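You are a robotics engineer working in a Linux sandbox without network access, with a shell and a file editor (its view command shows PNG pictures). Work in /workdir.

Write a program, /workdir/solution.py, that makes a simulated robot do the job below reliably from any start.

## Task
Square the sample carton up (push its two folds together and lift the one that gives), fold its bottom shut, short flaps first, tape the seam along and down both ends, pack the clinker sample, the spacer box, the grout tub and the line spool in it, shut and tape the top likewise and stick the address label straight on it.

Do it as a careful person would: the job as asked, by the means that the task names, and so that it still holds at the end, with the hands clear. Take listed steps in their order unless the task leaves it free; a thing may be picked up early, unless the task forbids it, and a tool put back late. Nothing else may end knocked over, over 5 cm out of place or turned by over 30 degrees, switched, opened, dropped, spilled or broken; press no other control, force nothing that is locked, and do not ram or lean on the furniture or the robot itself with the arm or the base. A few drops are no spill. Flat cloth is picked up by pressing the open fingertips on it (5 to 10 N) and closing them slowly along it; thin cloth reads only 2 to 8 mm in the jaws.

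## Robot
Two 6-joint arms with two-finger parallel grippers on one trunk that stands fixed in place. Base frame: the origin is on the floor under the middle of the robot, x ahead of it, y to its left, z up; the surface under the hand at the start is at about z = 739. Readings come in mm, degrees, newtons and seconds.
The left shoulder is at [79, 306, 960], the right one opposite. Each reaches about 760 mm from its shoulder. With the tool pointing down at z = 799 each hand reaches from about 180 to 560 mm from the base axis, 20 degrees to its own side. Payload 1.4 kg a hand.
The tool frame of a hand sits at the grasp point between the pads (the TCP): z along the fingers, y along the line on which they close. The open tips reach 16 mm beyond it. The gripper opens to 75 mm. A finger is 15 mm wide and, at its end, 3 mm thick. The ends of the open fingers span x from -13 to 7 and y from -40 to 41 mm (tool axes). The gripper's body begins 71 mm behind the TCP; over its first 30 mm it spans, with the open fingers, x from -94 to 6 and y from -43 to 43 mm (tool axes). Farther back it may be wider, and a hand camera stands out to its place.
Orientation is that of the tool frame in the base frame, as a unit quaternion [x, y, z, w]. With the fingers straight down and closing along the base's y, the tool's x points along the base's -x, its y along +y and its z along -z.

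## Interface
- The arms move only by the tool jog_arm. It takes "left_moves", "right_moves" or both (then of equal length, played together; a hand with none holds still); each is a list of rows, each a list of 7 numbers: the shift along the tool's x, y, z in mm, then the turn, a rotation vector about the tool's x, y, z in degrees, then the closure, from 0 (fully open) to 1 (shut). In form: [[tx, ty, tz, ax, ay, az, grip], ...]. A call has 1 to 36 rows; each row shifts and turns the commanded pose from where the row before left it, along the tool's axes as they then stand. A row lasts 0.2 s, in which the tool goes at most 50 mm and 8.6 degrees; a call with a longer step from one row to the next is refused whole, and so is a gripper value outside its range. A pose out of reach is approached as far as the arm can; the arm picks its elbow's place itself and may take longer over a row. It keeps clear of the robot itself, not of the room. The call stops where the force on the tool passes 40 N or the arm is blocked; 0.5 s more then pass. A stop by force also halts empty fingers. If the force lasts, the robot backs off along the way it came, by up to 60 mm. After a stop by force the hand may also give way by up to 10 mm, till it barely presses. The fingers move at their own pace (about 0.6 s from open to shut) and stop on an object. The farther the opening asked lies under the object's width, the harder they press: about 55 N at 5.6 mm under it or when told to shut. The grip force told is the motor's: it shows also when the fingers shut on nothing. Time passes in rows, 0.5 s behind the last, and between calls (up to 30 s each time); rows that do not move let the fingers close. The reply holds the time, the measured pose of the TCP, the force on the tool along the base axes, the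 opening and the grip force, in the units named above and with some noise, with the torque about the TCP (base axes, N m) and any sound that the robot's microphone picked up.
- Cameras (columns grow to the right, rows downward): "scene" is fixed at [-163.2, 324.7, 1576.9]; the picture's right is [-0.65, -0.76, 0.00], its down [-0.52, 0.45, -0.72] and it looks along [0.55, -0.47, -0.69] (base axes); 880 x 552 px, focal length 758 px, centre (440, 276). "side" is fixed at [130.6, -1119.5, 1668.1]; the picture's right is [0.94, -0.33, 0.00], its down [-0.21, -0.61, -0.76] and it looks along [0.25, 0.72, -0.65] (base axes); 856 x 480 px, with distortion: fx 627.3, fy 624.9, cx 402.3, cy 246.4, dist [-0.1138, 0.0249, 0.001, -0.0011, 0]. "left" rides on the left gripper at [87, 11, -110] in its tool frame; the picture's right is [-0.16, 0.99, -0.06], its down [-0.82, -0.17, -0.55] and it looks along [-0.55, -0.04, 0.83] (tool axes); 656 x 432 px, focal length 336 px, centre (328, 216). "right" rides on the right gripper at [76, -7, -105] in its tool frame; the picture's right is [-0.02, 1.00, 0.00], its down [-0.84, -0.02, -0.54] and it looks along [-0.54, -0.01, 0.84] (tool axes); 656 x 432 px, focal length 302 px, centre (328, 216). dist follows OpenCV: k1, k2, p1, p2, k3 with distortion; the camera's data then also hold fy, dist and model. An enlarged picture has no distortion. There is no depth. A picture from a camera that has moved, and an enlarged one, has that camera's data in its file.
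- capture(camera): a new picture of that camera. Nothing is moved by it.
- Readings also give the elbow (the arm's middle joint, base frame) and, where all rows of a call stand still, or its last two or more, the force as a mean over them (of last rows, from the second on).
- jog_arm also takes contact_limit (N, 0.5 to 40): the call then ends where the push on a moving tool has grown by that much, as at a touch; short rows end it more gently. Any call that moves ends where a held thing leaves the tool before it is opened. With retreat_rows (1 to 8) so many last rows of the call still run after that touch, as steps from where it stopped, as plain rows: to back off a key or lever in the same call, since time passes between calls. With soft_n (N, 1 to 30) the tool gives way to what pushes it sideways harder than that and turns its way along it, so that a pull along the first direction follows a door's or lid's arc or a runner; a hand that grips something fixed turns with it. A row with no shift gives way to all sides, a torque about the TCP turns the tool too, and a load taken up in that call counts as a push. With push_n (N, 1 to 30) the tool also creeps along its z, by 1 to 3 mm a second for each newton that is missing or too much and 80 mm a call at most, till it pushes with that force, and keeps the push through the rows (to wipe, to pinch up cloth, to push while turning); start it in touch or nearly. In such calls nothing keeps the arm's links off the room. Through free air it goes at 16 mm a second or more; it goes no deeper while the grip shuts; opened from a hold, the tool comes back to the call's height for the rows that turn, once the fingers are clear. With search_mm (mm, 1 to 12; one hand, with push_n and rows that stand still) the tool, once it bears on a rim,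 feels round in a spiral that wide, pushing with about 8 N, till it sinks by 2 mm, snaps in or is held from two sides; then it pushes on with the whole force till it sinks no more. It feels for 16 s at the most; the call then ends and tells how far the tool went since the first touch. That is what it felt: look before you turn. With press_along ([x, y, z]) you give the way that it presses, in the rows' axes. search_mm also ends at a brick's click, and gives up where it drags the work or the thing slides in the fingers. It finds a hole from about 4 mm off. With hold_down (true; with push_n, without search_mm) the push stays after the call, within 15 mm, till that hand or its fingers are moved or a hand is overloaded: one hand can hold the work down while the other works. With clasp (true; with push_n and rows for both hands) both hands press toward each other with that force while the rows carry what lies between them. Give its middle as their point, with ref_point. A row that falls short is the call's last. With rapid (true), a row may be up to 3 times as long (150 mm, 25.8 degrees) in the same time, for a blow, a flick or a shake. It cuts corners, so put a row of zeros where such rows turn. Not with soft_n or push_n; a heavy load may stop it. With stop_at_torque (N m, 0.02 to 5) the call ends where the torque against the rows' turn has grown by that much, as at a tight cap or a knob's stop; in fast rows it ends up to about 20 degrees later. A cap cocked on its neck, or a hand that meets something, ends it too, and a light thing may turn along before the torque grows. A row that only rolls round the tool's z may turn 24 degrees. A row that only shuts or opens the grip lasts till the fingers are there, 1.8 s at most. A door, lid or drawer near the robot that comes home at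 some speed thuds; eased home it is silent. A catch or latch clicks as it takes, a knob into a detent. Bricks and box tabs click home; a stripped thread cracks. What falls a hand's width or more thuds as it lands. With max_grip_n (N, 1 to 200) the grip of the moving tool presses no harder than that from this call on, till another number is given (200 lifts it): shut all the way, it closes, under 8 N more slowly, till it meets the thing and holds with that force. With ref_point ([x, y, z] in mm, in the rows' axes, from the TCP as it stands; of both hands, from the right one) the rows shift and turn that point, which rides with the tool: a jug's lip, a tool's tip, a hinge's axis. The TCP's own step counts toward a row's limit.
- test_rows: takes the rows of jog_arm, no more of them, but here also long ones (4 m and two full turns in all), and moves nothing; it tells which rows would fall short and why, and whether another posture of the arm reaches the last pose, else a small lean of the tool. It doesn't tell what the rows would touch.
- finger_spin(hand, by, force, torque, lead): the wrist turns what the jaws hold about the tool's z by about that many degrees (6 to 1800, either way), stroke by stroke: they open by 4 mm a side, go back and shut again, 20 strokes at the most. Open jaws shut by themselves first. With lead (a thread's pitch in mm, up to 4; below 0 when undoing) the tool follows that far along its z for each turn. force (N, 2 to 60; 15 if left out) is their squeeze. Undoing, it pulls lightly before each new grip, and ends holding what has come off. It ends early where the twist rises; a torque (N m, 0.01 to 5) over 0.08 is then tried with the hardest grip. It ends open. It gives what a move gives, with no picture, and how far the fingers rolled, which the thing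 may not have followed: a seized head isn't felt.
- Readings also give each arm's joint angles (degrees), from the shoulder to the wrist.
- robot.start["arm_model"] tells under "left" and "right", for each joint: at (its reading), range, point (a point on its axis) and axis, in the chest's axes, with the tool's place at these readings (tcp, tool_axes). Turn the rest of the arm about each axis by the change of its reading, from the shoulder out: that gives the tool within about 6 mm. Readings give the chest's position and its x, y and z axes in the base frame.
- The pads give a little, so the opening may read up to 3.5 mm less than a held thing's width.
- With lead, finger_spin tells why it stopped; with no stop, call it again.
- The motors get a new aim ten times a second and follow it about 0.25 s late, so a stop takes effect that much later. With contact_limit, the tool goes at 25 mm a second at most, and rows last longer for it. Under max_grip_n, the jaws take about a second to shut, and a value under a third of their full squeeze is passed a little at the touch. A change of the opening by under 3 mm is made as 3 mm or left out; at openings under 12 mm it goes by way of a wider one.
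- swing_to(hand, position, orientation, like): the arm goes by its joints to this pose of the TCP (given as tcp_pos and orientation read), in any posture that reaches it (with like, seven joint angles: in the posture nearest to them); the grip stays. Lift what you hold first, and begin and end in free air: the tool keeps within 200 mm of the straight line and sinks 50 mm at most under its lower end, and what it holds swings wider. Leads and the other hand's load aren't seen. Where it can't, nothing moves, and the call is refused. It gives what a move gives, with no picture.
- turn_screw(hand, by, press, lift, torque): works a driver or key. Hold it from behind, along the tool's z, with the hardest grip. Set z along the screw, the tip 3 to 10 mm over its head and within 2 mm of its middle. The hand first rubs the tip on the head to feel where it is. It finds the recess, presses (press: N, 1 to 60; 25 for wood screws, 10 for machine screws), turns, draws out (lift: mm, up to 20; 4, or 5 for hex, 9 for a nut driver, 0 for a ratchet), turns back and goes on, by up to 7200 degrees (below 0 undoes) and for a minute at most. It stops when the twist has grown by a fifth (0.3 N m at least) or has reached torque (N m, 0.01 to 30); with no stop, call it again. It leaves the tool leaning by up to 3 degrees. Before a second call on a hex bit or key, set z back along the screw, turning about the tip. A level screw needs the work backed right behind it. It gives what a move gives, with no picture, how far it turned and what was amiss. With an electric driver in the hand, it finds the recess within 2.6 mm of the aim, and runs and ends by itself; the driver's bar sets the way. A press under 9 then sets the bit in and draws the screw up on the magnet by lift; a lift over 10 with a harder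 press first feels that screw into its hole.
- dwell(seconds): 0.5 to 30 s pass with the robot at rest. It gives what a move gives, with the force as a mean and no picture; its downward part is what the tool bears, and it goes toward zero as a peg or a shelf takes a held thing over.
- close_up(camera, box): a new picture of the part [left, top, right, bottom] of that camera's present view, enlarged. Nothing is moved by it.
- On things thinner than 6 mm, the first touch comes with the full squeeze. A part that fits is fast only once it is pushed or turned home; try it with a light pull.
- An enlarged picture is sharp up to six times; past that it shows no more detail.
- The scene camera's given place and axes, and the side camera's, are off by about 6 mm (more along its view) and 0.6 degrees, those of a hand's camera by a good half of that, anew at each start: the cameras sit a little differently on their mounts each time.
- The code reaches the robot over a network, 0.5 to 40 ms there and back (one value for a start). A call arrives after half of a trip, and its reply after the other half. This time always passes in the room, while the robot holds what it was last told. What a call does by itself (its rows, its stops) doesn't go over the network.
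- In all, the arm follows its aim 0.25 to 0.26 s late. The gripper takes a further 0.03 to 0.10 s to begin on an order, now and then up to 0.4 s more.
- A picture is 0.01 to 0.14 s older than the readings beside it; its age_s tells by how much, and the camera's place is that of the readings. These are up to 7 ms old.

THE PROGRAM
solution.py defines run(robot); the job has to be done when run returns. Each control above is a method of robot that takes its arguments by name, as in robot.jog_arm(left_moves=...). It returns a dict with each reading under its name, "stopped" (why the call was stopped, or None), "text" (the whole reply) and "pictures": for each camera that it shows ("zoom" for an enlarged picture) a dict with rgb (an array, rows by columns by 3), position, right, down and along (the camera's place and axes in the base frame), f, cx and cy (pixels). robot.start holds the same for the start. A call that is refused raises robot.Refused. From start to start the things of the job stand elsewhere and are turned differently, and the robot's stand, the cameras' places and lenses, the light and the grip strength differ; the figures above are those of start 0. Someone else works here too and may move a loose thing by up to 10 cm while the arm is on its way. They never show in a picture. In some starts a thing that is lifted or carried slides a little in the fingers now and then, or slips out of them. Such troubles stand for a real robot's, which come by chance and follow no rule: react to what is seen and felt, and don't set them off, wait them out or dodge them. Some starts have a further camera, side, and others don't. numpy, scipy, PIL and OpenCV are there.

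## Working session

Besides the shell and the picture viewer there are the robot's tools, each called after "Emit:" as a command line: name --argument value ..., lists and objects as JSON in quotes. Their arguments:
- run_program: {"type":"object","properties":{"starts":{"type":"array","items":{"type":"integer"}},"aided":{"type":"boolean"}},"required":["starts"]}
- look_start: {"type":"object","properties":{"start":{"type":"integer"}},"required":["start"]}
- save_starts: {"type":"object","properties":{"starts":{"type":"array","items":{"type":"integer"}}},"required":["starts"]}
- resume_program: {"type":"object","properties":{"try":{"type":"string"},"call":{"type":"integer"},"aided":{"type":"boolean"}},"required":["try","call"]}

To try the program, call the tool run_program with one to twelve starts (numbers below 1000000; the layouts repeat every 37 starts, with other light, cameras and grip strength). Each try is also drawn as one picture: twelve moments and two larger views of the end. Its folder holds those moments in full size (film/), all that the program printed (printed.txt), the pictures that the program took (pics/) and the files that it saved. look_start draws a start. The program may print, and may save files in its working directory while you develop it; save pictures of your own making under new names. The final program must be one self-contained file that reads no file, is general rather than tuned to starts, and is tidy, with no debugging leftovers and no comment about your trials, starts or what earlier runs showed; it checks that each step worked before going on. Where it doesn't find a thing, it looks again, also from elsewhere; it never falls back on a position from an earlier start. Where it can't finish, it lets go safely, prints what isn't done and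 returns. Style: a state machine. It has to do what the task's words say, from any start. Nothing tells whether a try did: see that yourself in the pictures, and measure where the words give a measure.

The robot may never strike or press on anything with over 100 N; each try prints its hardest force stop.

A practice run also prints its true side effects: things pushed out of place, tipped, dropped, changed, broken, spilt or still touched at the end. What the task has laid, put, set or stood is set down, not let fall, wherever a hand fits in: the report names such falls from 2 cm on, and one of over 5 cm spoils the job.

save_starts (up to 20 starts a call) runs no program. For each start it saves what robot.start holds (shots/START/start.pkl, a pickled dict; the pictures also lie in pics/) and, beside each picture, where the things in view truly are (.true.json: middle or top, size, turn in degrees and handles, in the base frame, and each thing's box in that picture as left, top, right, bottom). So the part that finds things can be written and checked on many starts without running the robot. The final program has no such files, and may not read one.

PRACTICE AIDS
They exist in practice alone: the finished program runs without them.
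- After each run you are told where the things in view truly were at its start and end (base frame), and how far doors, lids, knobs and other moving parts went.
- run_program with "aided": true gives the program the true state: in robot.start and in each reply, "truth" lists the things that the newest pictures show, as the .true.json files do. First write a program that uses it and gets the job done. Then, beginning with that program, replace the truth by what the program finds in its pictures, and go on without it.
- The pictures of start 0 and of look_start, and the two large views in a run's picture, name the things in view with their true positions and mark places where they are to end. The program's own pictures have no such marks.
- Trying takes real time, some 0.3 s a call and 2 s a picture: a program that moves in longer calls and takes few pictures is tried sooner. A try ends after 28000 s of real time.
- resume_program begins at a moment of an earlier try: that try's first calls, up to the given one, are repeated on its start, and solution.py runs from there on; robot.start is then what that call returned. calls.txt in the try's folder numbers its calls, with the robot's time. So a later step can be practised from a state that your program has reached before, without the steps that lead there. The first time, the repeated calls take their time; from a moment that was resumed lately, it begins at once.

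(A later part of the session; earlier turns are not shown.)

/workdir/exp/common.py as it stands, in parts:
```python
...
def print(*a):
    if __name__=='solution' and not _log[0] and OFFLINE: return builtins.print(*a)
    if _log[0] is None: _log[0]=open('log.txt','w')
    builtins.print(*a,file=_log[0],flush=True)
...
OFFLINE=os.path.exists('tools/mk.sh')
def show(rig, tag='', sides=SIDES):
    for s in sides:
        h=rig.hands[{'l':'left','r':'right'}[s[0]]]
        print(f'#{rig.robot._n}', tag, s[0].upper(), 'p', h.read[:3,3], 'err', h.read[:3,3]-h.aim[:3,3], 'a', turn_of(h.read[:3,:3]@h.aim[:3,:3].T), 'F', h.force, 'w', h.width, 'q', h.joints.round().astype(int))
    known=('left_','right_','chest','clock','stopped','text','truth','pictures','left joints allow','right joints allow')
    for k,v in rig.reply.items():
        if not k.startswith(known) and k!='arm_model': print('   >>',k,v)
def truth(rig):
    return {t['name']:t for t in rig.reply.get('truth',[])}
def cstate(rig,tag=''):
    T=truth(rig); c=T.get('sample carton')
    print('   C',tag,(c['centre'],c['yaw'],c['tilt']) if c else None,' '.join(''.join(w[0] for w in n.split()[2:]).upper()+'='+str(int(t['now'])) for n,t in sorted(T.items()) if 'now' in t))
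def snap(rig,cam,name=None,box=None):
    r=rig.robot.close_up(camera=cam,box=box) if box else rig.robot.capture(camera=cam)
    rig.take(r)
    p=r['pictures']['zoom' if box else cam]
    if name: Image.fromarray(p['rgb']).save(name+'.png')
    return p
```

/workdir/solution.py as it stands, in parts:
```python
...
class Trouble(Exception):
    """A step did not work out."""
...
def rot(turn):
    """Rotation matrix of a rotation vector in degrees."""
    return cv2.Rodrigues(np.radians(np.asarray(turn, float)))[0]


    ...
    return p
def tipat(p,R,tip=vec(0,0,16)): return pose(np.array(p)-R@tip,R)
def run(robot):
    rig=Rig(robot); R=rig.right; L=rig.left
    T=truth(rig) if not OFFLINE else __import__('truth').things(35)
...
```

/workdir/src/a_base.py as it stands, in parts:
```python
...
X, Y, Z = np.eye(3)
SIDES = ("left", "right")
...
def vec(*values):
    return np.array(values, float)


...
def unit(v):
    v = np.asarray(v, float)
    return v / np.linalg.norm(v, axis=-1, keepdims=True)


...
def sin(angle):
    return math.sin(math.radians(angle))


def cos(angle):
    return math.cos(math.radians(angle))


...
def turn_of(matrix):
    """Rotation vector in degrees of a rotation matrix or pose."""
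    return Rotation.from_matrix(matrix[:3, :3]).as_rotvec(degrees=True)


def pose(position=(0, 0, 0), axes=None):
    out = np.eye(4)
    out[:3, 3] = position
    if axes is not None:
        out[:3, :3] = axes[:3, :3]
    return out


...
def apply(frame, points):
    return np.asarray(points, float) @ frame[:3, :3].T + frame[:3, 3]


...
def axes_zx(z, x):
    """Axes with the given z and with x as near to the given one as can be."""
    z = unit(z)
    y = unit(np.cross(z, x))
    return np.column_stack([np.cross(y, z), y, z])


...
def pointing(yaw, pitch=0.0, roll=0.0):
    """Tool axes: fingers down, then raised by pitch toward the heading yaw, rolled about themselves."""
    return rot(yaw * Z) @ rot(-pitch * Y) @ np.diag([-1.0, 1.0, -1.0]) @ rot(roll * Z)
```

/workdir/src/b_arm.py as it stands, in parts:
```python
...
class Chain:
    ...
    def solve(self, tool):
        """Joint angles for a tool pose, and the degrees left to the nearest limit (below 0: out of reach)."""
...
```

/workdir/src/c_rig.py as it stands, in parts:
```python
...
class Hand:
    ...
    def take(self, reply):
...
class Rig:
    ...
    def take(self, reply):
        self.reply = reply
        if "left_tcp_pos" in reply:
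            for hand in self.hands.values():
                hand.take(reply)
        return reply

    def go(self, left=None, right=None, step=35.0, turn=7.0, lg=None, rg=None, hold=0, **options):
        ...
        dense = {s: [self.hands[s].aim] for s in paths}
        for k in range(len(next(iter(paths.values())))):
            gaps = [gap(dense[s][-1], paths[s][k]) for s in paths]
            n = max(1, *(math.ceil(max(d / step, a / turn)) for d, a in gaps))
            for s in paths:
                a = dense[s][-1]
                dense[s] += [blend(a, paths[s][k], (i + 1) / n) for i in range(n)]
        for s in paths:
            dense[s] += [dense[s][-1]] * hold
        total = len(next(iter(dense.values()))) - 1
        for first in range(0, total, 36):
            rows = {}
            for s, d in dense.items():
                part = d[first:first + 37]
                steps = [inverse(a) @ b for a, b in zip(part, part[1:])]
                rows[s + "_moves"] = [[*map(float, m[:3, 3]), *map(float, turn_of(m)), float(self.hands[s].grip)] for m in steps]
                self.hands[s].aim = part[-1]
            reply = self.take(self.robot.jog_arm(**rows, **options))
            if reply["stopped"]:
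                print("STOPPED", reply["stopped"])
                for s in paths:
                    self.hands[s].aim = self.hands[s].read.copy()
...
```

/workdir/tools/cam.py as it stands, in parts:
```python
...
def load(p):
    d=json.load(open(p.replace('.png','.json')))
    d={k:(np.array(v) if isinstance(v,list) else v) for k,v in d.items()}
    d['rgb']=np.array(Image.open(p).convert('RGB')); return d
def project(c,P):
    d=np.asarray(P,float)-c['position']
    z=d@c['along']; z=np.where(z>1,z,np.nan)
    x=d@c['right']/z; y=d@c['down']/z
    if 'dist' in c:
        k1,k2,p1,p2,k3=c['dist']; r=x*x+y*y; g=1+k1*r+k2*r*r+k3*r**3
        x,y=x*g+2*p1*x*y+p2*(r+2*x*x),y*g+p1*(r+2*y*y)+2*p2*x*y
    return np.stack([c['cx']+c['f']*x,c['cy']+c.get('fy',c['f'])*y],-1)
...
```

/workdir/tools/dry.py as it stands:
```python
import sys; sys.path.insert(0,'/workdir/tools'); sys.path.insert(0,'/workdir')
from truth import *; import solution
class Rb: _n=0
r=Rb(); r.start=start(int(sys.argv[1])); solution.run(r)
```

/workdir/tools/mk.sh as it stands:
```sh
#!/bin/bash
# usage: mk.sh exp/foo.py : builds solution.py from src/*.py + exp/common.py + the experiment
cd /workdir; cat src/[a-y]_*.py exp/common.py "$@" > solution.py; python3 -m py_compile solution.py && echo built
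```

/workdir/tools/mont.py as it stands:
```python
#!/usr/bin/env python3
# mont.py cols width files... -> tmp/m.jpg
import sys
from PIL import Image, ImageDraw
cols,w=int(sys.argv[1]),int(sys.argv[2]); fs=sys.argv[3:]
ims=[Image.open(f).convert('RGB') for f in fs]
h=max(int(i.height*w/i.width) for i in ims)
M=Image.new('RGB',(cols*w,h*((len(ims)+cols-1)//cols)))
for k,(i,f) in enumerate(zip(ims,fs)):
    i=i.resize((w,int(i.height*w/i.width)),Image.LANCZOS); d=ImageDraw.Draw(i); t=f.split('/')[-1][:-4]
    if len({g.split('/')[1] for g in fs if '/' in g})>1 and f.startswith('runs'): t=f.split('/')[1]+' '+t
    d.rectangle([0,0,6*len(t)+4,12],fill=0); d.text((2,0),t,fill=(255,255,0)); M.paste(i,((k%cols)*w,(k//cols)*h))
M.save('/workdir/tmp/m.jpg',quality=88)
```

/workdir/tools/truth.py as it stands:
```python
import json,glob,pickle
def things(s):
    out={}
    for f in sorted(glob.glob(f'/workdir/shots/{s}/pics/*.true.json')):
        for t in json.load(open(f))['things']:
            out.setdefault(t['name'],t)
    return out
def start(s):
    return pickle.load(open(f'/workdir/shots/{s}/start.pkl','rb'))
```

Emit:
run_program --starts '[35]' --aided true

```text
start 35: the program ran to its end; ended at 53 s after 30 calls; force stops 0; side effects: none; picture: runs/007_start35/film.png
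truly, at the start (base frame, mm): sample carton middle [397.0, -108.0, 746.0], turned -84.0 degrees; clinker sample middle [309.0, 151.0, 756.0], turned 9.0 degrees; sample carton inside top [352.0, -113.0, 828.0], turned -84.0 degrees; spacer box middle [418.0, 105.0, 760.0], turned -89.0 degrees; grout tub middle [296.0, 76.0, 762.0], turned 74.0 degrees; line spool middle [286.0, 245.0, 762.0], turned -99.0 degrees; address label middle [562.0, 129.0, 819.0], turned -90.0 degrees; sample carton left bottom flap middle [307.0, -87.0, 753.0], turned to 0.0 degrees (shut 90.0, open 0.0); sample carton front bottom flap middle [306.0, -117.0, 746.0], turned to 0.0 degrees (shut 90.0, open 0.0); sample carton left wall middle [394.0, -78.0, 753.0], turned to 2.0 degrees (shut 90.0, open 0.0); sample carton back bottom flap middle [322.0, -277.0, 755.0], turned to 0.0 degrees (shut 90.0, open 0.0); sample carton left top flap middle [481.0, -70.0, 753.0], turned to 0.0 degrees (shut 90.0, open 0.0); sample carton front top flap middle [488.0, -99.0, 746.0], turned to 0.0 degrees (shut 90.0, open 0.0); sample carton back wall middle [413.0, -267.0, 755.0], turned to 178.0 degrees (shut 90.0, open 0.0); sample carton right bottom flap middle [329.0, -306.0, 749.0], turned to -0.0 degrees (shut 90.0, open 0.0); sample carton right wall middle [416.0, -298.0, 749.0], turned to 2.0 degrees (shut 90.0, open 0.0)
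truly, at the end (base frame, mm): sample carton middle [397.0, -109.0, 746.0], turned -84.0 degrees; clinker sample middle [309.0, 151.0, 756.0], turned 9.0 degrees; sample carton inside top [352.0, -114.0, 828.0], turned -84.0 degrees; spacer box middle [418.0, 105.0, 760.0], turned -89.0 degrees; grout tub middle [296.0, 76.0, 762.0], turned 74.0 degrees; line spool middle [286.0, 245.0, 762.0], turned -99.0 degrees; address label middle [562.0, 129.0, 819.0], turned -90.0 degrees; red tape gun middle [463.0, -516.0, 773.0], turned 61.0 degrees; sample carton right wall middle [416.0, -298.0, 749.0], turned to 2.0 degrees (shut 90.0, open 0.0); sample carton left wall middle [394.0, -79.0, 753.0], turned to 2.0 degrees (shut 90.0, open 0.0); sample carton back wall middle [413.0, -268.0, 755.0], turned to 178.0 degrees (shut 90.0, open 0.0); sample carton right bottom flap middle [329.0, -307.0, 749.0], turned to -0.0 degrees (shut 90.0, open 0.0); sample carton left bottom flap middle [307.0, -88.0, 753.0], turned to 0.0 degrees (shut 90.0, open 0.0); sample carton left top flap middle [481.0, -70.0, 753.0], turned to 0.0 degrees (shut 90.0, open 0.0); sample carton back top flap middle [504.0, -259.0, 755.0], turned to 0.0 degrees (shut 90.0, open 0.0); sample carton back bottom flap middle [322.0, -277.0, 755.0], turned to 0.0 degrees (shut 90.0, open 0.0)
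truly, parts that move: sample carton left bottom flap turns from 90 (shut) to 0 (open) degrees: 0 at the start, 0 to 0 on the way, 0 at the end; sample carton front bottom flap turns from 90 (shut) to 0 (open) degrees: 0 at the start, 0 to 0 on the way, -0 at the end; sample carton left wall turns from 90 (shut) to 0 (open) degrees: 2 at the start, 2 to 2 on the way, 2 at the end; sample carton back bottom flap turns from 90 (shut) to 0 (open) degrees: 0 at the start, 0 to 0 on the way, 0 at the end; sample carton left top flap turns from 90 (shut) to 0 (open) degrees: 0 at the start, 0 to 0 on the way, 0 at the end; sample carton front top flap turns from 90 (shut) to 0 (open) degrees: 0 at the start, 0 to 0 on the way, -0 at the end; sample carton back wall turns from 90 (shut) to 0 (open) degrees: 178 at the start, 178 to 178 on the way, 178 at the end; sample carton right bottom flap turns from 90 (shut) to 0 (open) degrees: -0 at the start, -0 to -0 on the way, -0 at the end
```

```bash
cd /workdir; d=$(ls -d runs/* | tail -1); cut -d w -f1 $d/log.txt; tools/mont.py 3 600 $d/[abc]*.png
```

```text
#3 above L p [382.5  32.6 778.2] err [0.2 1.1 1.9] a [ 0.2 -0.3  0.1] F [-2.3  0.3  1.4] 
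#3 above R p [ 433.5 -416.7  800.1] err [ 4.2 -1.3 25.7] a [ 0.1 -1.4 -0. ] F [-6.   2.2  9.4] 
#4 z10 L p [381.4  32.8 767.1] err [-0.9  1.3  0.8] a [0.3 0.  0.1] F [-0.9  0.4  0.7] 
#4 z10 R p [ 437.4 -418.2  799.1] err [ 8.1 -2.8 34.7] a [ 0.2 -2.3  0.1] F [-5.   1.8 11.6] 
#5 z5 L p [382.5  32.1 763.8] err [0.2 0.6 2.5] a [ 0.1 -0.3  0.1] F [-1.   0.1  1.2] 
#5 z5 R p [ 437.6 -418.5  798.7] err [ 8.3 -3.1 39.3] a [ 0.2 -2.3  0.1] F [-5.5  1.9 13.8] 
#6 z0 L p [384.9  29.6 762.7] err [ 2.6 -1.9  6.4] a [-0.5 -0.8 -0.1] F [-1.   0.4  1.8] 
#6 z0 R p [ 437.7 -418.7  798.3] err [ 8.4 -3.3 43.9] a [ 0.2 -2.5  0.1] F [-5.4  1.1 16.8] 
#7 z-4 L p [385.7  28.8 761.9] err [ 3.4 -2.7  9.6] a [-1.  -1.2 -0.2] F [-1.   0.9  3.4] 
#7 z-4 R p [ 441.5 -419.7  797.4] err [12.2 -4.3 47. ] a [ 0.2 -3.3  0. ] F [-5.2  1.8 16.3] 
#9 in L p [386.7  20.7 759.6] err [ 3.3 -0.9  5.3] a [-0.8 -1.  -0.3] F [-1.   0.5  0.9] 
#9 in R p [ 444.8 -415.9  794.5] err [ 17.1 -15.4  40.1] a [-0.2 -5.6 -1.2] F [-2.8 -3.7 15.7] 
   C  ([397.0, -108.0, 746.0], -84.0, 0) BW=178 FBF=0 FTF=0 LBF=0 LTF=0 LW=2 RTF=0 RW=2
#10 in L p [386.6  15.9 758.5] err [2.4 2.3 4.2] a [-0.5 -0.6 -0.1] F [-1.3  1.3  0.9] 
#10 in R p [ 448.1 -412.2  792.5] err [ 21.2 -19.7  38.1] a [-0.8 -6.5 -1.7] F [-2.4 -4.3 14.8] 
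   C  ([397.0, -108.0, 746.0], -84.0, 0) BW=178 FBF=0 FTF=0 LBF=0 LTF=0 LW=2 RTF=0 RW=2
#11 in L p [384.9  12.  758.4] err [0.3 2.4 4.1] a [-0.4 -0.3 -0.3] F [-1.   1.8  2.4] 
#11 in R p [ 453.  -404.1  790.5] err [ 26.9 -19.6  36.1] a [-1.4 -7.9 -1.1] F [-1.6 -4.  13.9] 
   C  ([397.0, -109.0, 746.0], -84.0, 0) BW=178 FBF=0 FTF=0 LBF=0 LTF=0 LW=2 RTF=0 RW=2
#13 al5 L p [384.8  12.  758.4] err [0.2 2.4 4.1] a [-0.4 -0.3 -0.3] F [-0.9  2.   3.4] 
#13 al5 R p [ 450.8 -396.2  790.9] err [ 25.2 -16.2  23.5] a [-1.6 -7.5 -0.4] F [ 1.7 -3.  10. ] 
   C  ([397.0, -109.0, 746.0], -84.0, 0) BTF=0 BW=178 FTF=0 LBF=0 LTF=0 LW=2 RTF=0 RW=2
#14 al10 L p [384.8  12.  758.5] err [0.2 2.4 4.2] a [-0.4 -0.2 -0.3] F [-1.1  1.6  2.7] 
#14 al10 R p [ 448.2 -391.8  792.6] err [ 22.8 -13.5  12.2] a [-1.7 -6.6 -0.3] F [ 2.  -2.8  5.5] 
   C  ([397.0, -109.0, 746.0], -84.0, 0) BTF=0 BW=178 FTF=0 LBF=0 LTF=0 LW=2 RTF=0 RW=2
#15 al20 L p [384.7  12.  758.5] err [0.1 2.4 4.2] a [-0.4 -0.2 -0.3] F [-1.1  2.8  4.3] 
#15 al20 R p [ 429.7 -372.4  802.6] err [ 5.  -0.8 -3.1] a [ 0.7 -1.5 -0.1] F [ 2.2 -1.  -0.4] 
   C  ([397.0, -109.0, 746.0], -84.0, 0) BTF=0 BW=178 LBF=0 LTF=0 LW=2 RBF=0 RTF=0 RW=2
#17 al30 L p [384.7  12.  758.5] err [0.1 2.4 4.2] a [-0.4 -0.2 -0.3] F [-1.   2.3  3.4] 
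#17 al30 R p [ 425.4 -359.9  828.1] err [ 1.9  0.7 -1.3] a [ 0.7 -0.4 -0.1] F [ 1.1 -0.5 -0.2] 
   C  ([397.0, -109.0, 746.0], -84.0, 0) BBF=0 BTF=0 BW=178 LBF=0 LTF=0 LW=2 RBF=0 RTF=0 RW=2
#18 al45 L p [384.7  12.  758.5] err [0.1 2.4 4.2] a [-0.4 -0.2 -0.3] F [-1.1  1.7  2.9] 
#18 al45 R p [ 422.5 -338.5  857.3] err [ 1.4 -1.6 -3.1] a [ 0.2 -0.1  0. ] F [ 0.8 -0.8 -0.1] 
   C  ([397.0, -109.0, 746.0], -84.0, 0) BTF=0 BW=178 FTF=0 LBF=0 LTF=0 LW=2 RBF=0 RTF=0 RW=2
#19 al60 L p [384.7  12.  758.5] err [0.1 2.4 4.2] a [-0.4 -0.2 -0.3] F [-1.2  2.3  3. ] 
#19 al60 R p [ 419.2 -307.9  881.5] err [ 1.4 -1.9 -2.8] a [-0.1  0.   0.1] F [ 1.7 -0.6 -0.3] 
   C  ([397.0, -109.0, 746.0], -84.0, 0) BTF=0 BW=178 FBF=0 FTF=0 LBF=0 LTF=0 LW=2 RTF=0 RW=2
#21 al75 L p [384.7  12.  758.5] err [0.1 2.4 4.2] a [-0.4 -0.2 -0.3] F [-1.3  1.6  2.4] 
#21 al75 R p [ 414.2 -271.2  897.1] err [ 0.2 -1.2 -2.1] a [-0.1  0.4  0.1] F [ 1.  -0.3  0. ] 
   C  ([397.0, -109.0, 746.0], -84.0, 0) BBF=0 BTF=0 BW=178 FBF=0 FTF=0 LBF=0 LTF=0 LW=2 RW=2
#22 al90 L p [384.7  12.  758.5] err [0.1 2.4 4.2] a [-0.4 -0.2 -0.3] F [-1.4  1.7  2.3] 
#22 al90 R p [ 409.6 -234.   901.4] err [-0.4 -2.6 -3. ] a [-0.1  0.4  0.1] F [ 1.9 -0.6 -0.3] 
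   C  ([397.0, -109.0, 746.0], -84.0, 0) BBF=0 BTF=0 BW=178 FBF=0 FTF=0 LBF=0 LTF=0 LW=2 RW=2
#23 al105 L p [384.7  12.  758.5] err [0.1 2.4 4.2] a [-0.4 -0.2 -0.3] F [-1.3  1.8  2.7] 
#23 al105 R p [ 406.1 -194.4  896.5] err [ 0.2 -1.6 -2.7] a [-0.1  0.4  0.1] F [1.5 0.1 0. ] 
   C  ([397.0, -109.0, 746.0], -84.0, 0) BBF=0 BTF=0 BW=178 FBF=0 FTF=0 LBF=0 LTF=0 LW=2 RW=2
#24 al120 L p [384.7  12.  758.5] err [0.1 2.4 4.2] a [-0.4 -0.2 -0.3] F [-1.3  1.2  2.2] 
#24 al120 R p [ 402.9 -159.5  882.4] err [ 0.8 -2.7 -1.9] a [-0.3  0.2  0.2] F [ 0.7 -0.2 -0.2] 
   C  ([397.0, -109.0, 746.0], -84.0, 0) BBF=0 BTF=0 BW=178 FBF=0 FTF=0 LBF=0 LTF=0 LW=2 RW=2
   C  ([397.0, -109.0, 746.0], -84.0, 0) BTF=0 BW=178 FBF=0 FTF=0 LBF=0 LTF=0 LW=2 RTF=0 RW=2
   C  ([397.0, -109.0, 746.0], -84.0, 0) BTF=0 BW=178 LBF=0 LTF=0 LW=2 RBF=0 RTF=0 RW=2
   C  ([397.0, -109.0, 746.0], -84.0, 0) BTF=0 BW=178 LBF=0 LTF=0 LW=2 RBF=0 RTF=0 RW=2
   C  ([397.0, -109.0, 746.0], -84.0, 0) BTF=0 BW=178 LBF=0 LTF=0 LW=2 RBF=0 RTF=0 RW=2
   C  ([397.0, -109.0, 746.0], -84.0, 0) BTF=0 BW=178 LBF=0 LTF=0 LW=2 RBF=0 RTF=0 RW=2
```

View /workdir/tmp/m.jpg

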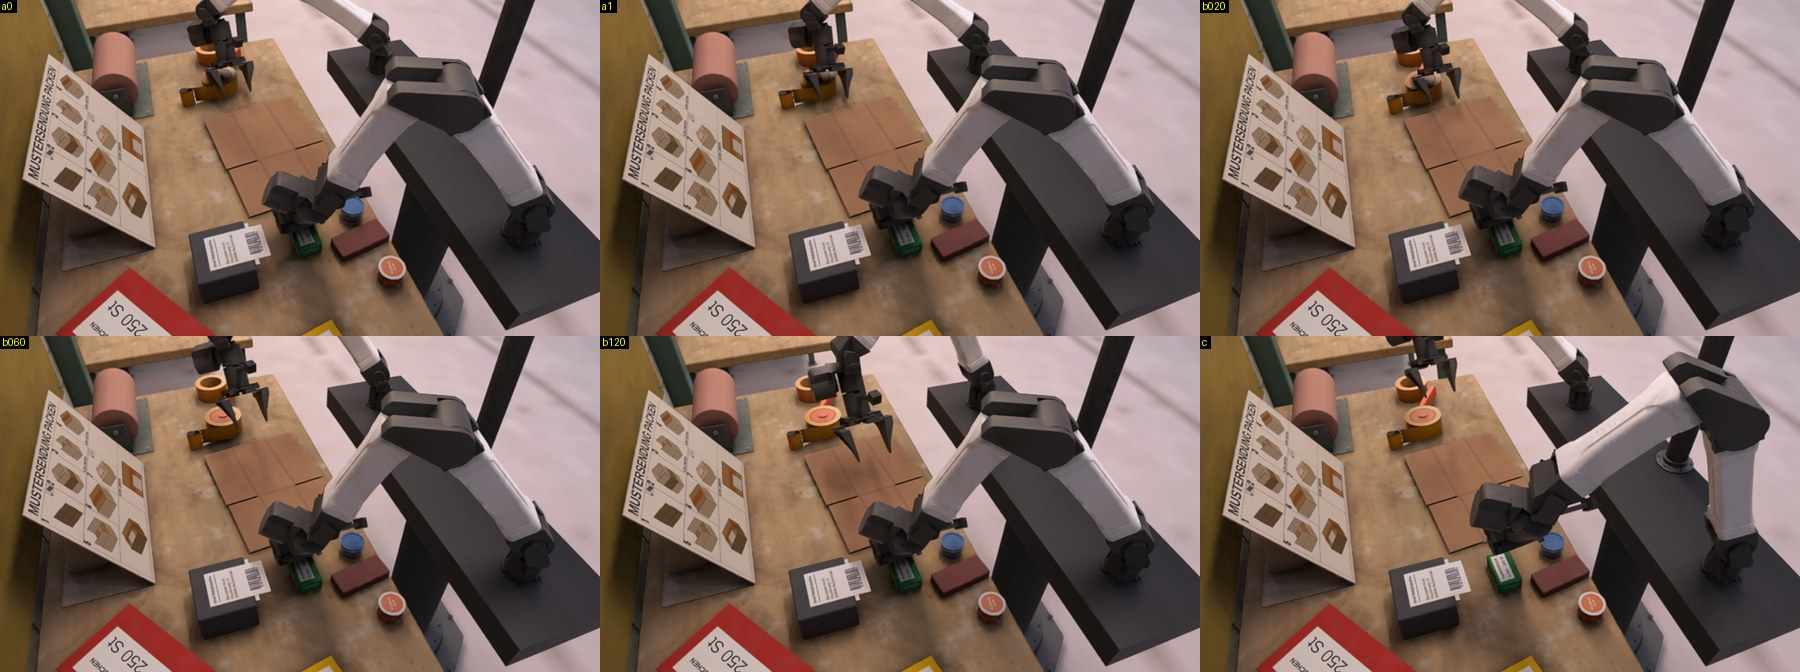

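```bash
cd /workdir; python3 - <<'E'
import re
s=open('exp/common.py').read()
a=s.index('def show'); b=s.index('    known=')
s=s[:a]+'''def I(v): return '('+' '.join(str(int(round(x))) for x in v)+')'
def show(rig, tag='', sides=SIDES, q=False):
    o=[f'#{rig.robot._n}', tag]
    for s in sides:
        h=rig.hands[{'l':'left','r':'right'}[s[0]]]
        o+=[s[0].upper()+I(h.read[:3,3])+' e'+I(h.read[:3,3]-h.aim[:3,3])+' a'+I(turn_of(h.read[:3,:3]@h.aim[:3,:3].T))+' F'+I(h.force)+f' w{h.width:.0f}'+(' q'+I(h.joints) if q else '')]
    print(*o)
'''+s[b:]
s=s.replace("(c['centre'],c['yaw'],c['tilt']) if c else None","I(c['centre']+[c['yaw'],c['tilt']]) if c else None")
s+='''
def tipat(p,R,tip=vec(0,0,16)): return pose(np.array(p)-R@tip,R)
'''
open('exp/common.py','w').write(s)
E
cat > exp/e3.py <<'E'
def run(robot):
    rig=Rig(robot); R=rig.right; L=rig.left
    cam=robot.start['pictures']['scene']
    T=truth(rig) if not OFFLINE else __import__('truth').things(35)
    c=T['sample carton']; yaw=c['yaw']; er=vec(cos(yaw),sin(yaw),0); C=np.array(c['centre']); C[2]=c['foot_top_z'][0]
    RL=pointing(yaw,40,-90)
    tr=vec(7,0,16)
    lp=lambda a,z: tipat(C+er*a+z*Z,RL)
    rp=lambda a,z,pit=-10: tipat(C+er*a+z*Z,pointing(yaw,pit,0),tr)
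    P=vec(560,-150,960); v=unit(P-cam['position']); zz=unit(X-v*(X@v))
    views=[pose(P,axes_zx(zz,v)),pose(P,axes_zx(zz,np.cross(zz,v)))]
    if R.chain.solve(views[1])[1]<0: views[1]=pose(P,axes_zx(zz,-np.cross(zz,v)))
    if OFFLINE:
        print([R.chain.solve(t) for t in views]); return
    for i,t in enumerate(views):
        rig.go(right=t); d=apply(t,[-20,0,-110])-cam['position']; u=cam['cx']+cam['f']*(d@cam['right'])/(d@cam['along']); w=cam['cy']+cam['f']*(d@cam['down'])/(d@cam['along'])
        p=snap(rig,'scene',f'h{i}',[int(u-220),max(0,int(w-140)),int(u+220),int(w+140)]); pickle.dump((p,R.read),open(f'h{i}.pkl','wb'))
    rig.go(left=lp(-130,150),right=rp(290,150),lg=1,rg=0)
    rig.go(left=lp(-130,20),right=rp(290,20)); show(rig,'above')
    for z in (-4,):
        rig.go(left=lp(-130,z),right=rp(290,z),hold=2); show(rig,f'z{z}')
    for a,b in ((-108,264),(-100,255)):
        rig.go(left=lp(a,-5),right=rp(b,-2),hold=2,step=5); show(rig,f'in'); cstate(rig)
    snap(rig,'side','a1')
    for al in (5,10,20,30,45,60,75,90,105,120):
        rig.go(right=rp(110+143*cos(al),143*sin(al),-10-min(20,al)),step=10,hold=2); show(rig,f'al{al}'); cstate(rig)
        if al in (20,60,120): snap(rig,'side',f'b{al:03}')
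    rig.go(right=rp(200,150,-30),step=10); cstate(rig)
    rig.go(left=lp(-200,150),right=rp(295,180)); cstate(rig)
    for i in range(3):
        rig.take(robot.dwell(seconds=5)); cstate(rig)
    snap(rig,'side','c')
E
tools/mk.sh exp/e3.py; python3 tools/dry.py 35
```

```text
built
[(array([  26.9,   43.8,  127.2, -101.6,  132.3,   35.7]), -13.605792779077376), (array([ 33.2,  48. , 114.7, -95.8, 138.1, -57.6]), -7.755744514906041)]
```

Emit:
run_program --starts '[35]' --aided true

```text
start 35: the program ran to its end; ended at 57 s after 29 calls; force stops 0; side effects: none; picture: runs/008_start35/film.png
truly, at the start (base frame, mm): sample carton middle [397.0, -108.0, 746.0], turned -84.0 degrees; clinker sample middle [309.0, 151.0, 756.0], turned 9.0 degrees; sample carton inside top [352.0, -113.0, 828.0], turned -84.0 degrees; spacer box middle [418.0, 105.0, 760.0], turned -89.0 degrees; grout tub middle [296.0, 76.0, 762.0], turned 74.0 degrees; line spool middle [286.0, 245.0, 762.0], turned -99.0 degrees; address label middle [562.0, 129.0, 819.0], turned -90.0 degrees; sample carton left bottom flap middle [307.0, -87.0, 753.0], turned to 0.0 degrees (shut 90.0, open 0.0); sample carton front bottom flap middle [306.0, -117.0, 746.0], turned to 0.0 degrees (shut 90.0, open 0.0); sample carton left wall middle [394.0, -78.0, 753.0], turned to 2.0 degrees (shut 90.0, open 0.0); sample carton back bottom flap middle [322.0, -277.0, 755.0], turned to 0.0 degrees (shut 90.0, open 0.0); sample carton left top flap middle [481.0, -70.0, 753.0], turned to 0.0 degrees (shut 90.0, open 0.0); sample carton front top flap middle [488.0, -99.0, 746.0], turned to 0.0 degrees (shut 90.0, open 0.0); sample carton back wall middle [413.0, -267.0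, 755.0], turned to 178.0 degrees (shut 90.0, open 0.0); sample carton right bottom flap middle [329.0, -306.0, 749.0], turned to -0.0 degrees (shut 90.0, open 0.0); sample carton right wall middle [416.0, -298.0, 749.0], turned to 2.0 degrees (shut 90.0, open 0.0)
truly, at the end (base frame, mm): sample carton middle [397.0, -115.0, 746.0], turned -84.0 degrees; clinker sample middle [309.0, 151.0, 756.0], turned 9.0 degrees; sample carton inside top [353.0, -120.0, 828.0], turned -84.0 degrees; spacer box middle [418.0, 105.0, 760.0], turned -89.0 degrees; grout tub middle [296.0, 76.0, 762.0], turned 74.0 degrees; line spool middle [286.0, 245.0, 762.0], turned -99.0 degrees; address label middle [562.0, 129.0, 819.0], turned -90.0 degrees; sample carton left wall middle [394.0, -85.0, 753.0], turned to 2.0 degrees (shut 90.0, open 0.0); sample carton left top flap middle [481.0, -76.0, 753.0], turned to 0.0 degrees (shut 90.0, open 0.0); sample carton left bottom flap middle [307.0, -94.0, 753.0], turned to 0.0 degrees (shut 90.0, open 0.0); sample carton front top flap middle [488.0, -106.0, 746.0], turned to -0.0 degrees (shut 90.0, open 0.0); sample carton front bottom flap middle [306.0, -124.0, 746.0], turned to -0.0 degrees (shut 90.0, open 0.0); sample carton right wall middle [417.0, -304.0, 749.0], turned to 2.0 degrees (shut 90.0, open 0.0); sample carton back wall middle [414.0, -274.0, 755.0], turned to 178.0 degrees (shut 90.0, open 0.0); sample carton right bottom flap middle [330.0, -313.0, 749.0], turned to -0.0 degrees (shut 90.0, open 0.0); sample carton back bottom flap middle [323.0, -283.0, 755.0], turned to 0.0 degrees (shut 90.0, open 0.0)
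truly, parts that move: sample carton left bottom flap turns from 90 (shut) to 0 (open) degrees: 0 at the start, 0 to 0 on the way, 0 at the end; sample carton front bottom flap turns from 90 (shut) to 0 (open) degrees: 0 at the start, 0 to 0 on the way, -0 at the end; sample carton left wall turns from 90 (shut) to 0 (open) degrees: 2 at the start, 2 to 2 on the way, 2 at the end; sample carton back bottom flap turns from 90 (shut) to 0 (open) degrees: 0 at the start, 0 to 0 on the way, 0 at the end; sample carton left top flap turns from 90 (shut) to 0 (open) degrees: 0 at the start, 0 to 0 on the way, 0 at the end; sample carton front top flap turns from 90 (shut) to 0 (open) degrees: 0 at the start, 0 to 0 on the way, -0 at the end; sample carton back wall turns from 90 (shut) to 0 (open) degrees: 178 at the start, 178 to 178 on the way, 178 at the end; sample carton right bottom flap turns from 90 (shut) to 0 (open) degrees: -0 at the start, -0 to -0 on the way, -0 at the end
```

```bash
cd /workdir; d=$(ls -d runs/* | tail -1); cat $d/log.txt; python3 -c "
import sys,pickle; sys.path.insert(0,'tools')
from cam import *
for i in (0,1):
    c,T=pickle.load(open('$d/h%d.pkl'%i,'rb'))
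    A,B=np.meshgrid(np.arange(-150,130,.5),np.arange(-330,50,.5),indexing='ij')
    P=np.stack([A*0-20,A,B],-1) if i==0 else np.stack([A,A*0,B],-1)
    u=project(c,P@T[:3,:3].T+T[:3,3]).astype(np.float32); a=cv2.remap(c['rgb'],u[...,0],u[...,1],1)
    a=(255*(a/255)**.6).astype(np.uint8)
    for x in range(-140,130,20):
        for y in range(-320,50,20): cv2.circle(a,((y+330)*2,(x+150)*2),2,(0,255,255) if x and y%100 else (255,0,0),-1)
    Image.fromarray(a).save('$d/g%d.png'%i)
"; tools/mont.py 3 600 $d/[bcg]*.png
```

```text
#7 above L(382 32 776) e(0 0 0) a(0 0 0) F(-1 0 0) w0 R(407 -416 811) e(-21 -10 32) a(-4 7 4) F(0 0 1) w75
#8 z-4 L(385 29 761) e(3 -3 9) a(-1 -1 0) F(-1 0 4) w0 R(404 -418 787) e(-24 -12 32) a(-4 7 4) F(-1 1 1) w75
#9 in L(388 15 758) e(3 6 7) a(0 0 1) F(-2 5 4) w0 R(397 -394 783) e(-28 -14 26) a(-3 8 4) F(2 -1 -1) w75
   C  (397 -108 746 -84 0) BBF=0 BW=178 LBF=0 LTF=0 LW=2 RBF=0 RTF=0 RW=2
#10 in L(389 11 758) e(3 9 7) a(0 1 1) F(-1 6 5) w0 R(396 -385 782) e(-29 -14 25) a(-4 8 4) F(1 -1 0) w75
   C  (397 -109 746 -84 0) BBF=0 BW=178 FTF=0 LBF=0 LTF=0 LW=2 RBF=0 RTF=0 RW=2
#12 al5 L(389 10 758) e(3 9 7) a(0 1 1) F(-1 5 4) w0 R(400 -382 798) e(-25 -13 28) a(-4 7 4) F(-2 1 0) w75
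   C  (397 -110 746 -84 0) BBF=0 BW=178 FTF=0 LBF=0 LTF=0 LW=2 RBF=0 RTF=0 RW=2
#13 al10 L(388 10 758) e(3 8 7) a(0 0 1) F(-1 4 4) w0 R(400 -381 808) e(-24 -11 27) a(-4 7 4) F(-2 1 0) w75
   C  (397 -111 746 -84 0) BBF=0 BW=178 FTF=0 LBF=0 LTF=0 LW=2 RBF=0 RTF=0 RW=2
#14 al20 L(385 6 758) e(0 4 7) a(0 0 0) F(-2 3 3) w0 R(402 -374 829) e(-22 -9 26) a(-4 7 4) F(-1 1 0) w75
   C  (397 -115 746 -84 0) BBF=0 BW=178 FTF=0 LBF=0 LTF=0 LW=2 RBF=0 RTF=0 RW=2
#16 al30 L(385 6 758) e(0 4 7) a(0 0 0) F(-2 2 2) w0 R(402 -365 849) e(-21 -10 23) a(-4 7 4) F(0 -1 -1) w75
   C  (397 -115 746 -84 0) BBF=0 BW=178 FBF=0 FTF=0 LBF=0 LTF=0 LW=2 RBF=0 RW=2
#17 al45 L(385 6 758) e(0 4 7) a(0 0 0) F(-1 2 2) w0 R(402 -341 877) e(-18 -9 21) a(-4 7 4) F(1 -1 0) w75
   C  (397 -115 746 -84 0) BBF=0 BW=178 FBF=0 FTF=0 LBF=0 LTF=0 LW=2 RBF=0 RW=2
#18 al60 L(385 6 758) e(0 4 7) a(0 0 0) F(-1 2 2) w0 R(400 -310 898) e(-18 -7 20) a(-4 7 5) F(2 -1 0) w75
   C  (397 -115 746 -84 0) BBF=0 BW=178 FBF=0 FTF=0 LBF=0 LTF=0 LW=2 RBF=0 RW=2
#20 al75 L(385 6 758) e(0 4 7) a(0 0 0) F(-1 2 2) w0 R(394 -274 912) e(-20 -6 20) a(-4 7 4) F(2 -1 0) w75
   C  (397 -115 746 -84 0) BBF=0 BW=178 FBF=0 FTF=0 LBF=0 LTF=0 LW=2 RBF=0 RW=2
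#21 al90 L(385 6 758) e(0 4 7) a(0 0 0) F(-1 2 3) w0 R(388 -238 915) e(-22 -6 17) a(-4 7 4) F(1 0 0) w75
   C  (397 -115 746 -84 0) BBF=0 BW=178 FBF=0 FTF=0 LBF=0 LTF=0 LW=2 RBF=0 RW=2
#22 al105 L(385 6 758) e(0 4 7) a(0 0 0) F(-1 2 2) w0 R(381 -202 908) e(-25 -8 15) a(-4 7 5) F(1 0 0) w75
   C  (397 -115 746 -84 0) BBF=0 BW=178 FBF=0 FTF=0 LBF=0 LTF=0 LW=2 RBF=0 RW=2
#23 al120 L(385 6 758) e(0 4 7) a(0 0 0) F(-2 2 2) w0 R(374 -169 894) e(-29 -9 16) a(-4 7 5) F(1 0 0) w75
   C  (397 -115 746 -84 0) BBF=0 BW=178 FBF=0 FTF=0 LBF=0 LTF=0 LW=2 RBF=0 RW=2
   C  (397 -115 746 -84 0) BBF=0 BW=178 FBF=0 FTF=0 LBF=0 LTF=0 LW=2 RBF=0 RW=2
   C  (397 -115 746 -84 0) BBF=0 BW=178 FBF=0 FTF=0 LBF=0 LTF=0 LW=2 RBF=0 RW=2
   C  (397 -115 746 -84 0) BBF=0 BW=178 FBF=0 FTF=0 LBF=0 LTF=0 LW=2 RBF=0 RW=2
   C  (397 -115 746 -84 0) BBF=0 BW=178 FBF=0 FTF=0 LBF=0 LTF=0 LW=2 RBF=0 RW=2
   C  (397 -115 746 -84 0) BBF=0 BW=178 FBF=0 FTF=0 LBF=0 LTF=0 LW=2 RBF=0 RW=2
```

View /workdir/tmp/m.jpg

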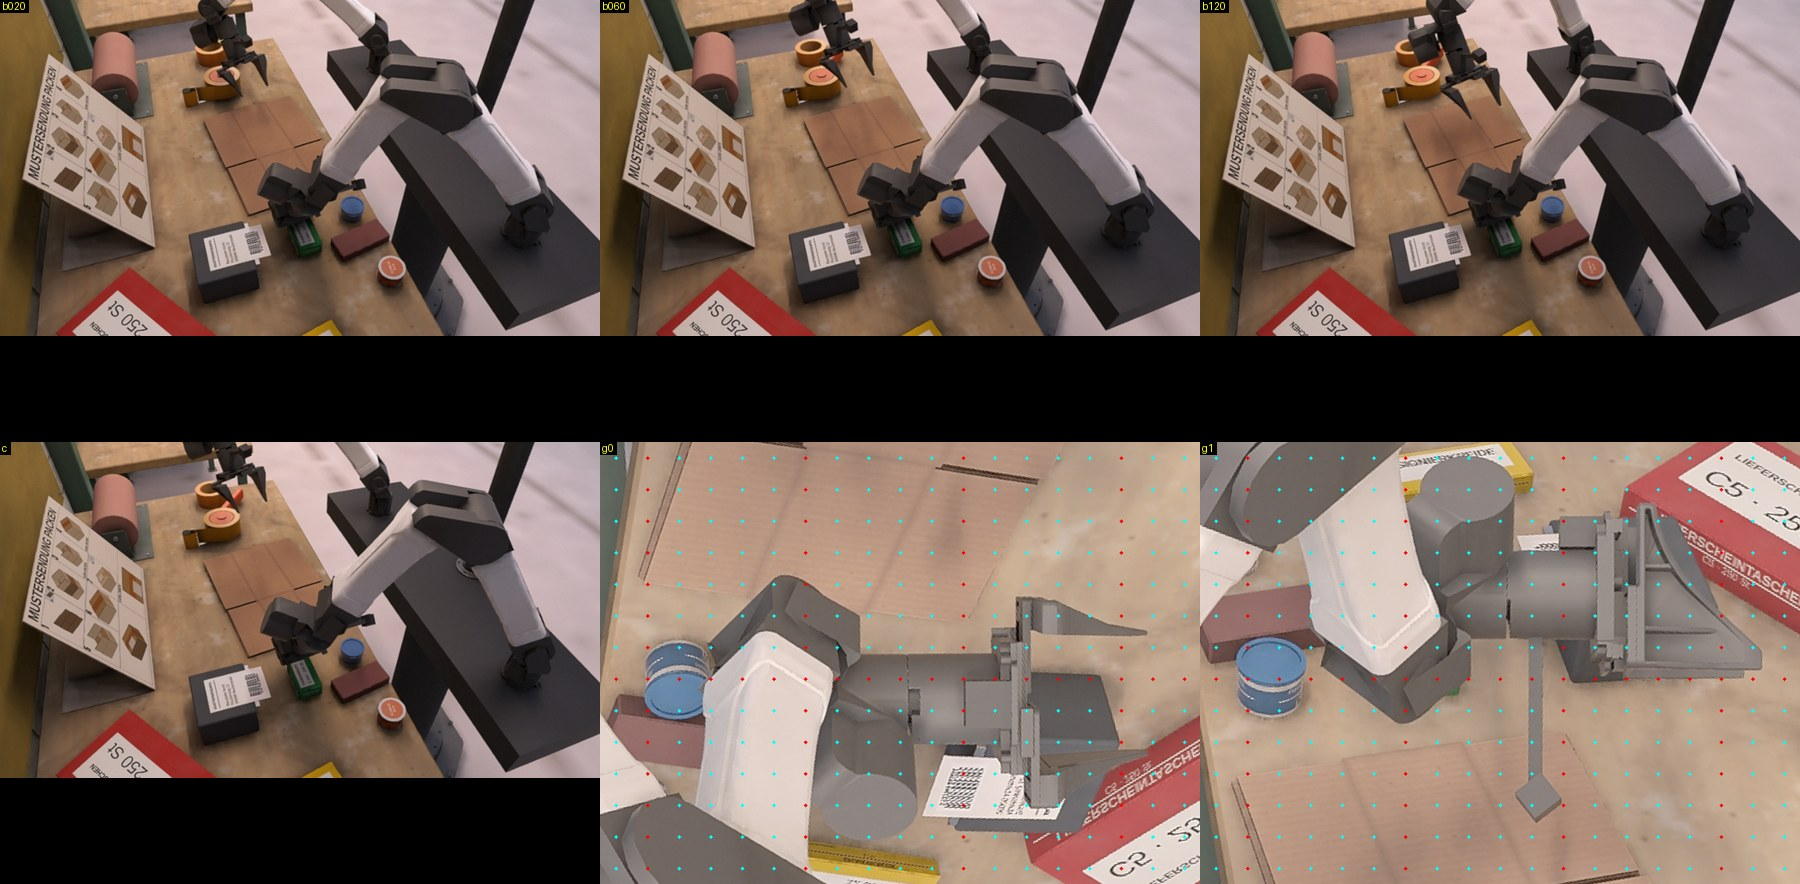

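```bash
cd /workdir; python3 - <<'E'
s=open('src/c_rig.py').read()
s=s.replace("""            dense[s] += [dense[s][-1]] * hold
""","""            dense[s] += [dense[s][-1]] * hold
            for tool in dense[s][1:]:
                joints, spare = self.hands[s].chain.solve(tool)
                if spare < 0:
                    raise Trouble(f"the {s} hand cannot reach {tool[:3, 3].round()} {joints.round()} {spare:.1f}")
""")
open('src/c_rig.py','w').write(s)
s=open('exp/e3.py').read()
a=s.index("    P=vec(560"); b=s.index("    rig.go(left=lp(-130,150)")
s=s[:a]+s[b:]
s=s.replace("truth(rig) if not OFFLINE else __import__('truth').things(35)","truth(rig)")
s=s.replace("for al in (5,10,20,30,45,60,75,90,105,120)","for al in (5,10,20,40,60,75,90,105,120)")
open('exp/e3.py','w').write(s)
s=open('exp/common.py').read()
a=s.index('def cstate'); b=s.index('def snap')
s=s[:a]+'''def cstate(rig,tag=''):
    T=truth(rig); c=T.get('sample carton')
    g=lambda n: str(int(T['sample carton '+n]['now'])) if 'sample carton '+n in T else '?'
    print('   C',tag,I(c['centre']+[c['yaw'],c['tilt']]) if c else None,'W',*[g(w+' wall') for w in ('left','back')],'bot',*[g(w+' bottom flap') for w in ('left','right','front','back')],'top',*[g(w+' top flap') for w in ('left','right','front','back')])
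'''+s[b:]
open('exp/common.py','w').write(s)
E
cat > tools/dry.py <<'E'
# kinematic dry run of solution.py (reach check only)
import sys; sys.path.insert(0,'/workdir/tools'); sys.path.insert(0,'/workdir')
import truth as TR; import solution as S, numpy as np
from scipy.spatial.transform import Rotation
class Rb:
    _n=0
    class Refused(Exception): pass
    def __init__(s,k):
        s.start=TR.start(k); th=TR.things(k)
        th.setdefault('red tape gun',{'name': 'red tape gun', 'centre': [457.0, -537.0, 773.0], 'size': [307.0, 125.0, 58.0], 'yaw': 53.0, 'tilt': 0, 'foot_top_z': [744.0, 802.0], 'handles': [[414.0, -622.0, 773.0]]})
        s.start['truth']=list(th.values()); s.r=dict(s.start)
    def set(s,h,T): s.r[h+'_tcp_pos']=T[:3,3]; s.r[h+'_orientation']=Rotation.from_matrix(T[:3,:3]).as_quat()
    def jog_arm(s,**k):
        s._n+=1
        for h in S.SIDES:
            T=S.pose(s.r[h+'_tcp_pos'],Rotation.from_quat(s.r[h+'_orientation']).as_matrix())
            for row in k.get(h+'_moves',[]): T=T@S.pose(row[:3],S.rot(row[3:6]))
            s.set(h,T)
        return dict(s.r)
    def swing_to(s,hand,position,orientation,**k):
        s._n+=1; s.set(hand,S.pose(position,Rotation.from_quat(orientation).as_matrix())); return dict(s.r)
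    def dwell(s,**k): s._n+=1; return dict(s.r)
    def capture(s,**k): s._n+=1; return dict(s.r)
    def close_up(s,camera,**k): s._n+=1; return dict(s.r,pictures={'zoom':s.r['pictures'][camera]})
S.Image.Image.save=lambda *a,**k:None
if len(sys.argv)<3: S.show=S.cstate=lambda *a,**k:None
S.run(Rb(int(sys.argv[1]))); print('dry ok')
E
tools/mk.sh exp/e3.py; python3 tools/dry.py 35
```

```text
built
dry ok
```

Emit:
run_program --starts '[35]' --aided true

```text
start 35: the program ran to its end; ended at 48 s after 24 calls; force stops 0; side effects: none; picture: runs/009_start35/film.png
truly, at the start (base frame, mm): sample carton middle [397.0, -108.0, 746.0], turned -84.0 degrees; clinker sample middle [309.0, 151.0, 756.0], turned 9.0 degrees; sample carton inside top [352.0, -113.0, 828.0], turned -84.0 degrees; spacer box middle [418.0, 105.0, 760.0], turned -89.0 degrees; grout tub middle [296.0, 76.0, 762.0], turned 74.0 degrees; line spool middle [286.0, 245.0, 762.0], turned -99.0 degrees; address label middle [562.0, 129.0, 819.0], turned -90.0 degrees; sample carton left bottom flap middle [307.0, -87.0, 753.0], turned to 0.0 degrees (shut 90.0, open 0.0); sample carton front bottom flap middle [306.0, -117.0, 746.0], turned to 0.0 degrees (shut 90.0, open 0.0); sample carton left wall middle [394.0, -78.0, 753.0], turned to 2.0 degrees (shut 90.0, open 0.0); sample carton back bottom flap middle [322.0, -277.0, 755.0], turned to 0.0 degrees (shut 90.0, open 0.0); sample carton left top flap middle [481.0, -70.0, 753.0], turned to 0.0 degrees (shut 90.0, open 0.0); sample carton front top flap middle [488.0, -99.0, 746.0], turned to 0.0 degrees (shut 90.0, open 0.0); sample carton back wall middle [413.0, -267.0, 755.0], turned to 178.0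 degrees (shut 90.0, open 0.0); sample carton right bottom flap middle [329.0, -306.0, 749.0], turned to -0.0 degrees (shut 90.0, open 0.0); sample carton right wall middle [416.0, -298.0, 749.0], turned to 2.0 degrees (shut 90.0, open 0.0)
truly, at the end (base frame, mm): sample carton middle [448.0, -83.0, 746.0], turned -58.0 degrees; clinker sample middle [309.0, 151.0, 756.0], turned 9.0 degrees; sample carton inside top [410.0, -106.0, 828.0], turned -58.0 degrees; spacer box middle [417.0, 113.0, 760.0], turned -89.0 degrees; grout tub middle [296.0, 76.0, 762.0], turned 74.0 degrees; line spool middle [286.0, 245.0, 762.0], turned -99.0 degrees; address label middle [562.0, 129.0, 819.0], turned -90.0 degrees; red tape gun middle [457.0, -541.0, 773.0], turned 52.0 degrees; sample carton right bottom flap middle [473.0, -291.0, 749.0], turned to 0.2 degrees (shut 90.0, open 0.0); sample carton back bottom flap middle [454.0, -267.0, 755.0], turned to 0.1 degrees (shut 90.0, open 0.0); sample carton left top flap middle [506.0, -12.0, 752.0], turned to 0.4 degrees (shut 90.0, open 0.0); sample carton left wall middle [432.0, -57.0, 753.0], turned to 2.0 degrees (shut 90.0, open 0.0); label feeder middle [588.0, 129.0, 782.0], turned -90.0 degrees; sample carton front top flap middle [526.0, -35.0, 746.0], turned to -0.0 degrees (shut 90.0, open 0.0); sample carton left bottom flap middle [358.0, -103.0, 752.0], turned to 0.4 degrees (shut 90.0, open 0.0); sample carton back wall middle [532.0, -219.0, 755.0], turned to 178.0 degrees (shut 90.0, open 0.0)
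truly, parts that move: sample carton left bottom flap turns from 90 (shut) to 0 (open) degrees: 0 at the start, 0 to 0.4 on the way, 0.4 at the end; sample carton front bottom flap turns from 90 (shut) to 0 (open) degrees: 0 at the start, -0.1 to 0.4 on the way, -0 at the end; sample carton left wall turns from 90 (shut) to 0 (open) degrees: 2 at the start, 2 to 2 on the way, 2 at the end; sample carton back bottom flap turns from 90 (shut) to 0 (open) degrees: 0 at the start, 0 to 0.1 on the way, 0.1 at the end; sample carton left top flap turns from 90 (shut) to 0 (open) degrees: 0 at the start, 0 to 0.4 on the way, 0.4 at the end; sample carton front top flap turns from 90 (shut) to 0 (open) degrees: 0 at the start, -0.2 to 0.3 on the way, -0 at the end; sample carton back wall turns from 90 (shut) to 0 (open) degrees: 178 at the start, 178 to 178 on the way, 178 at the end; sample carton right bottom flap turns from 90 (shut) to 0 (open) degrees: -0 at the start, -0 to 0.2 on the way, 0.2 at the end
```

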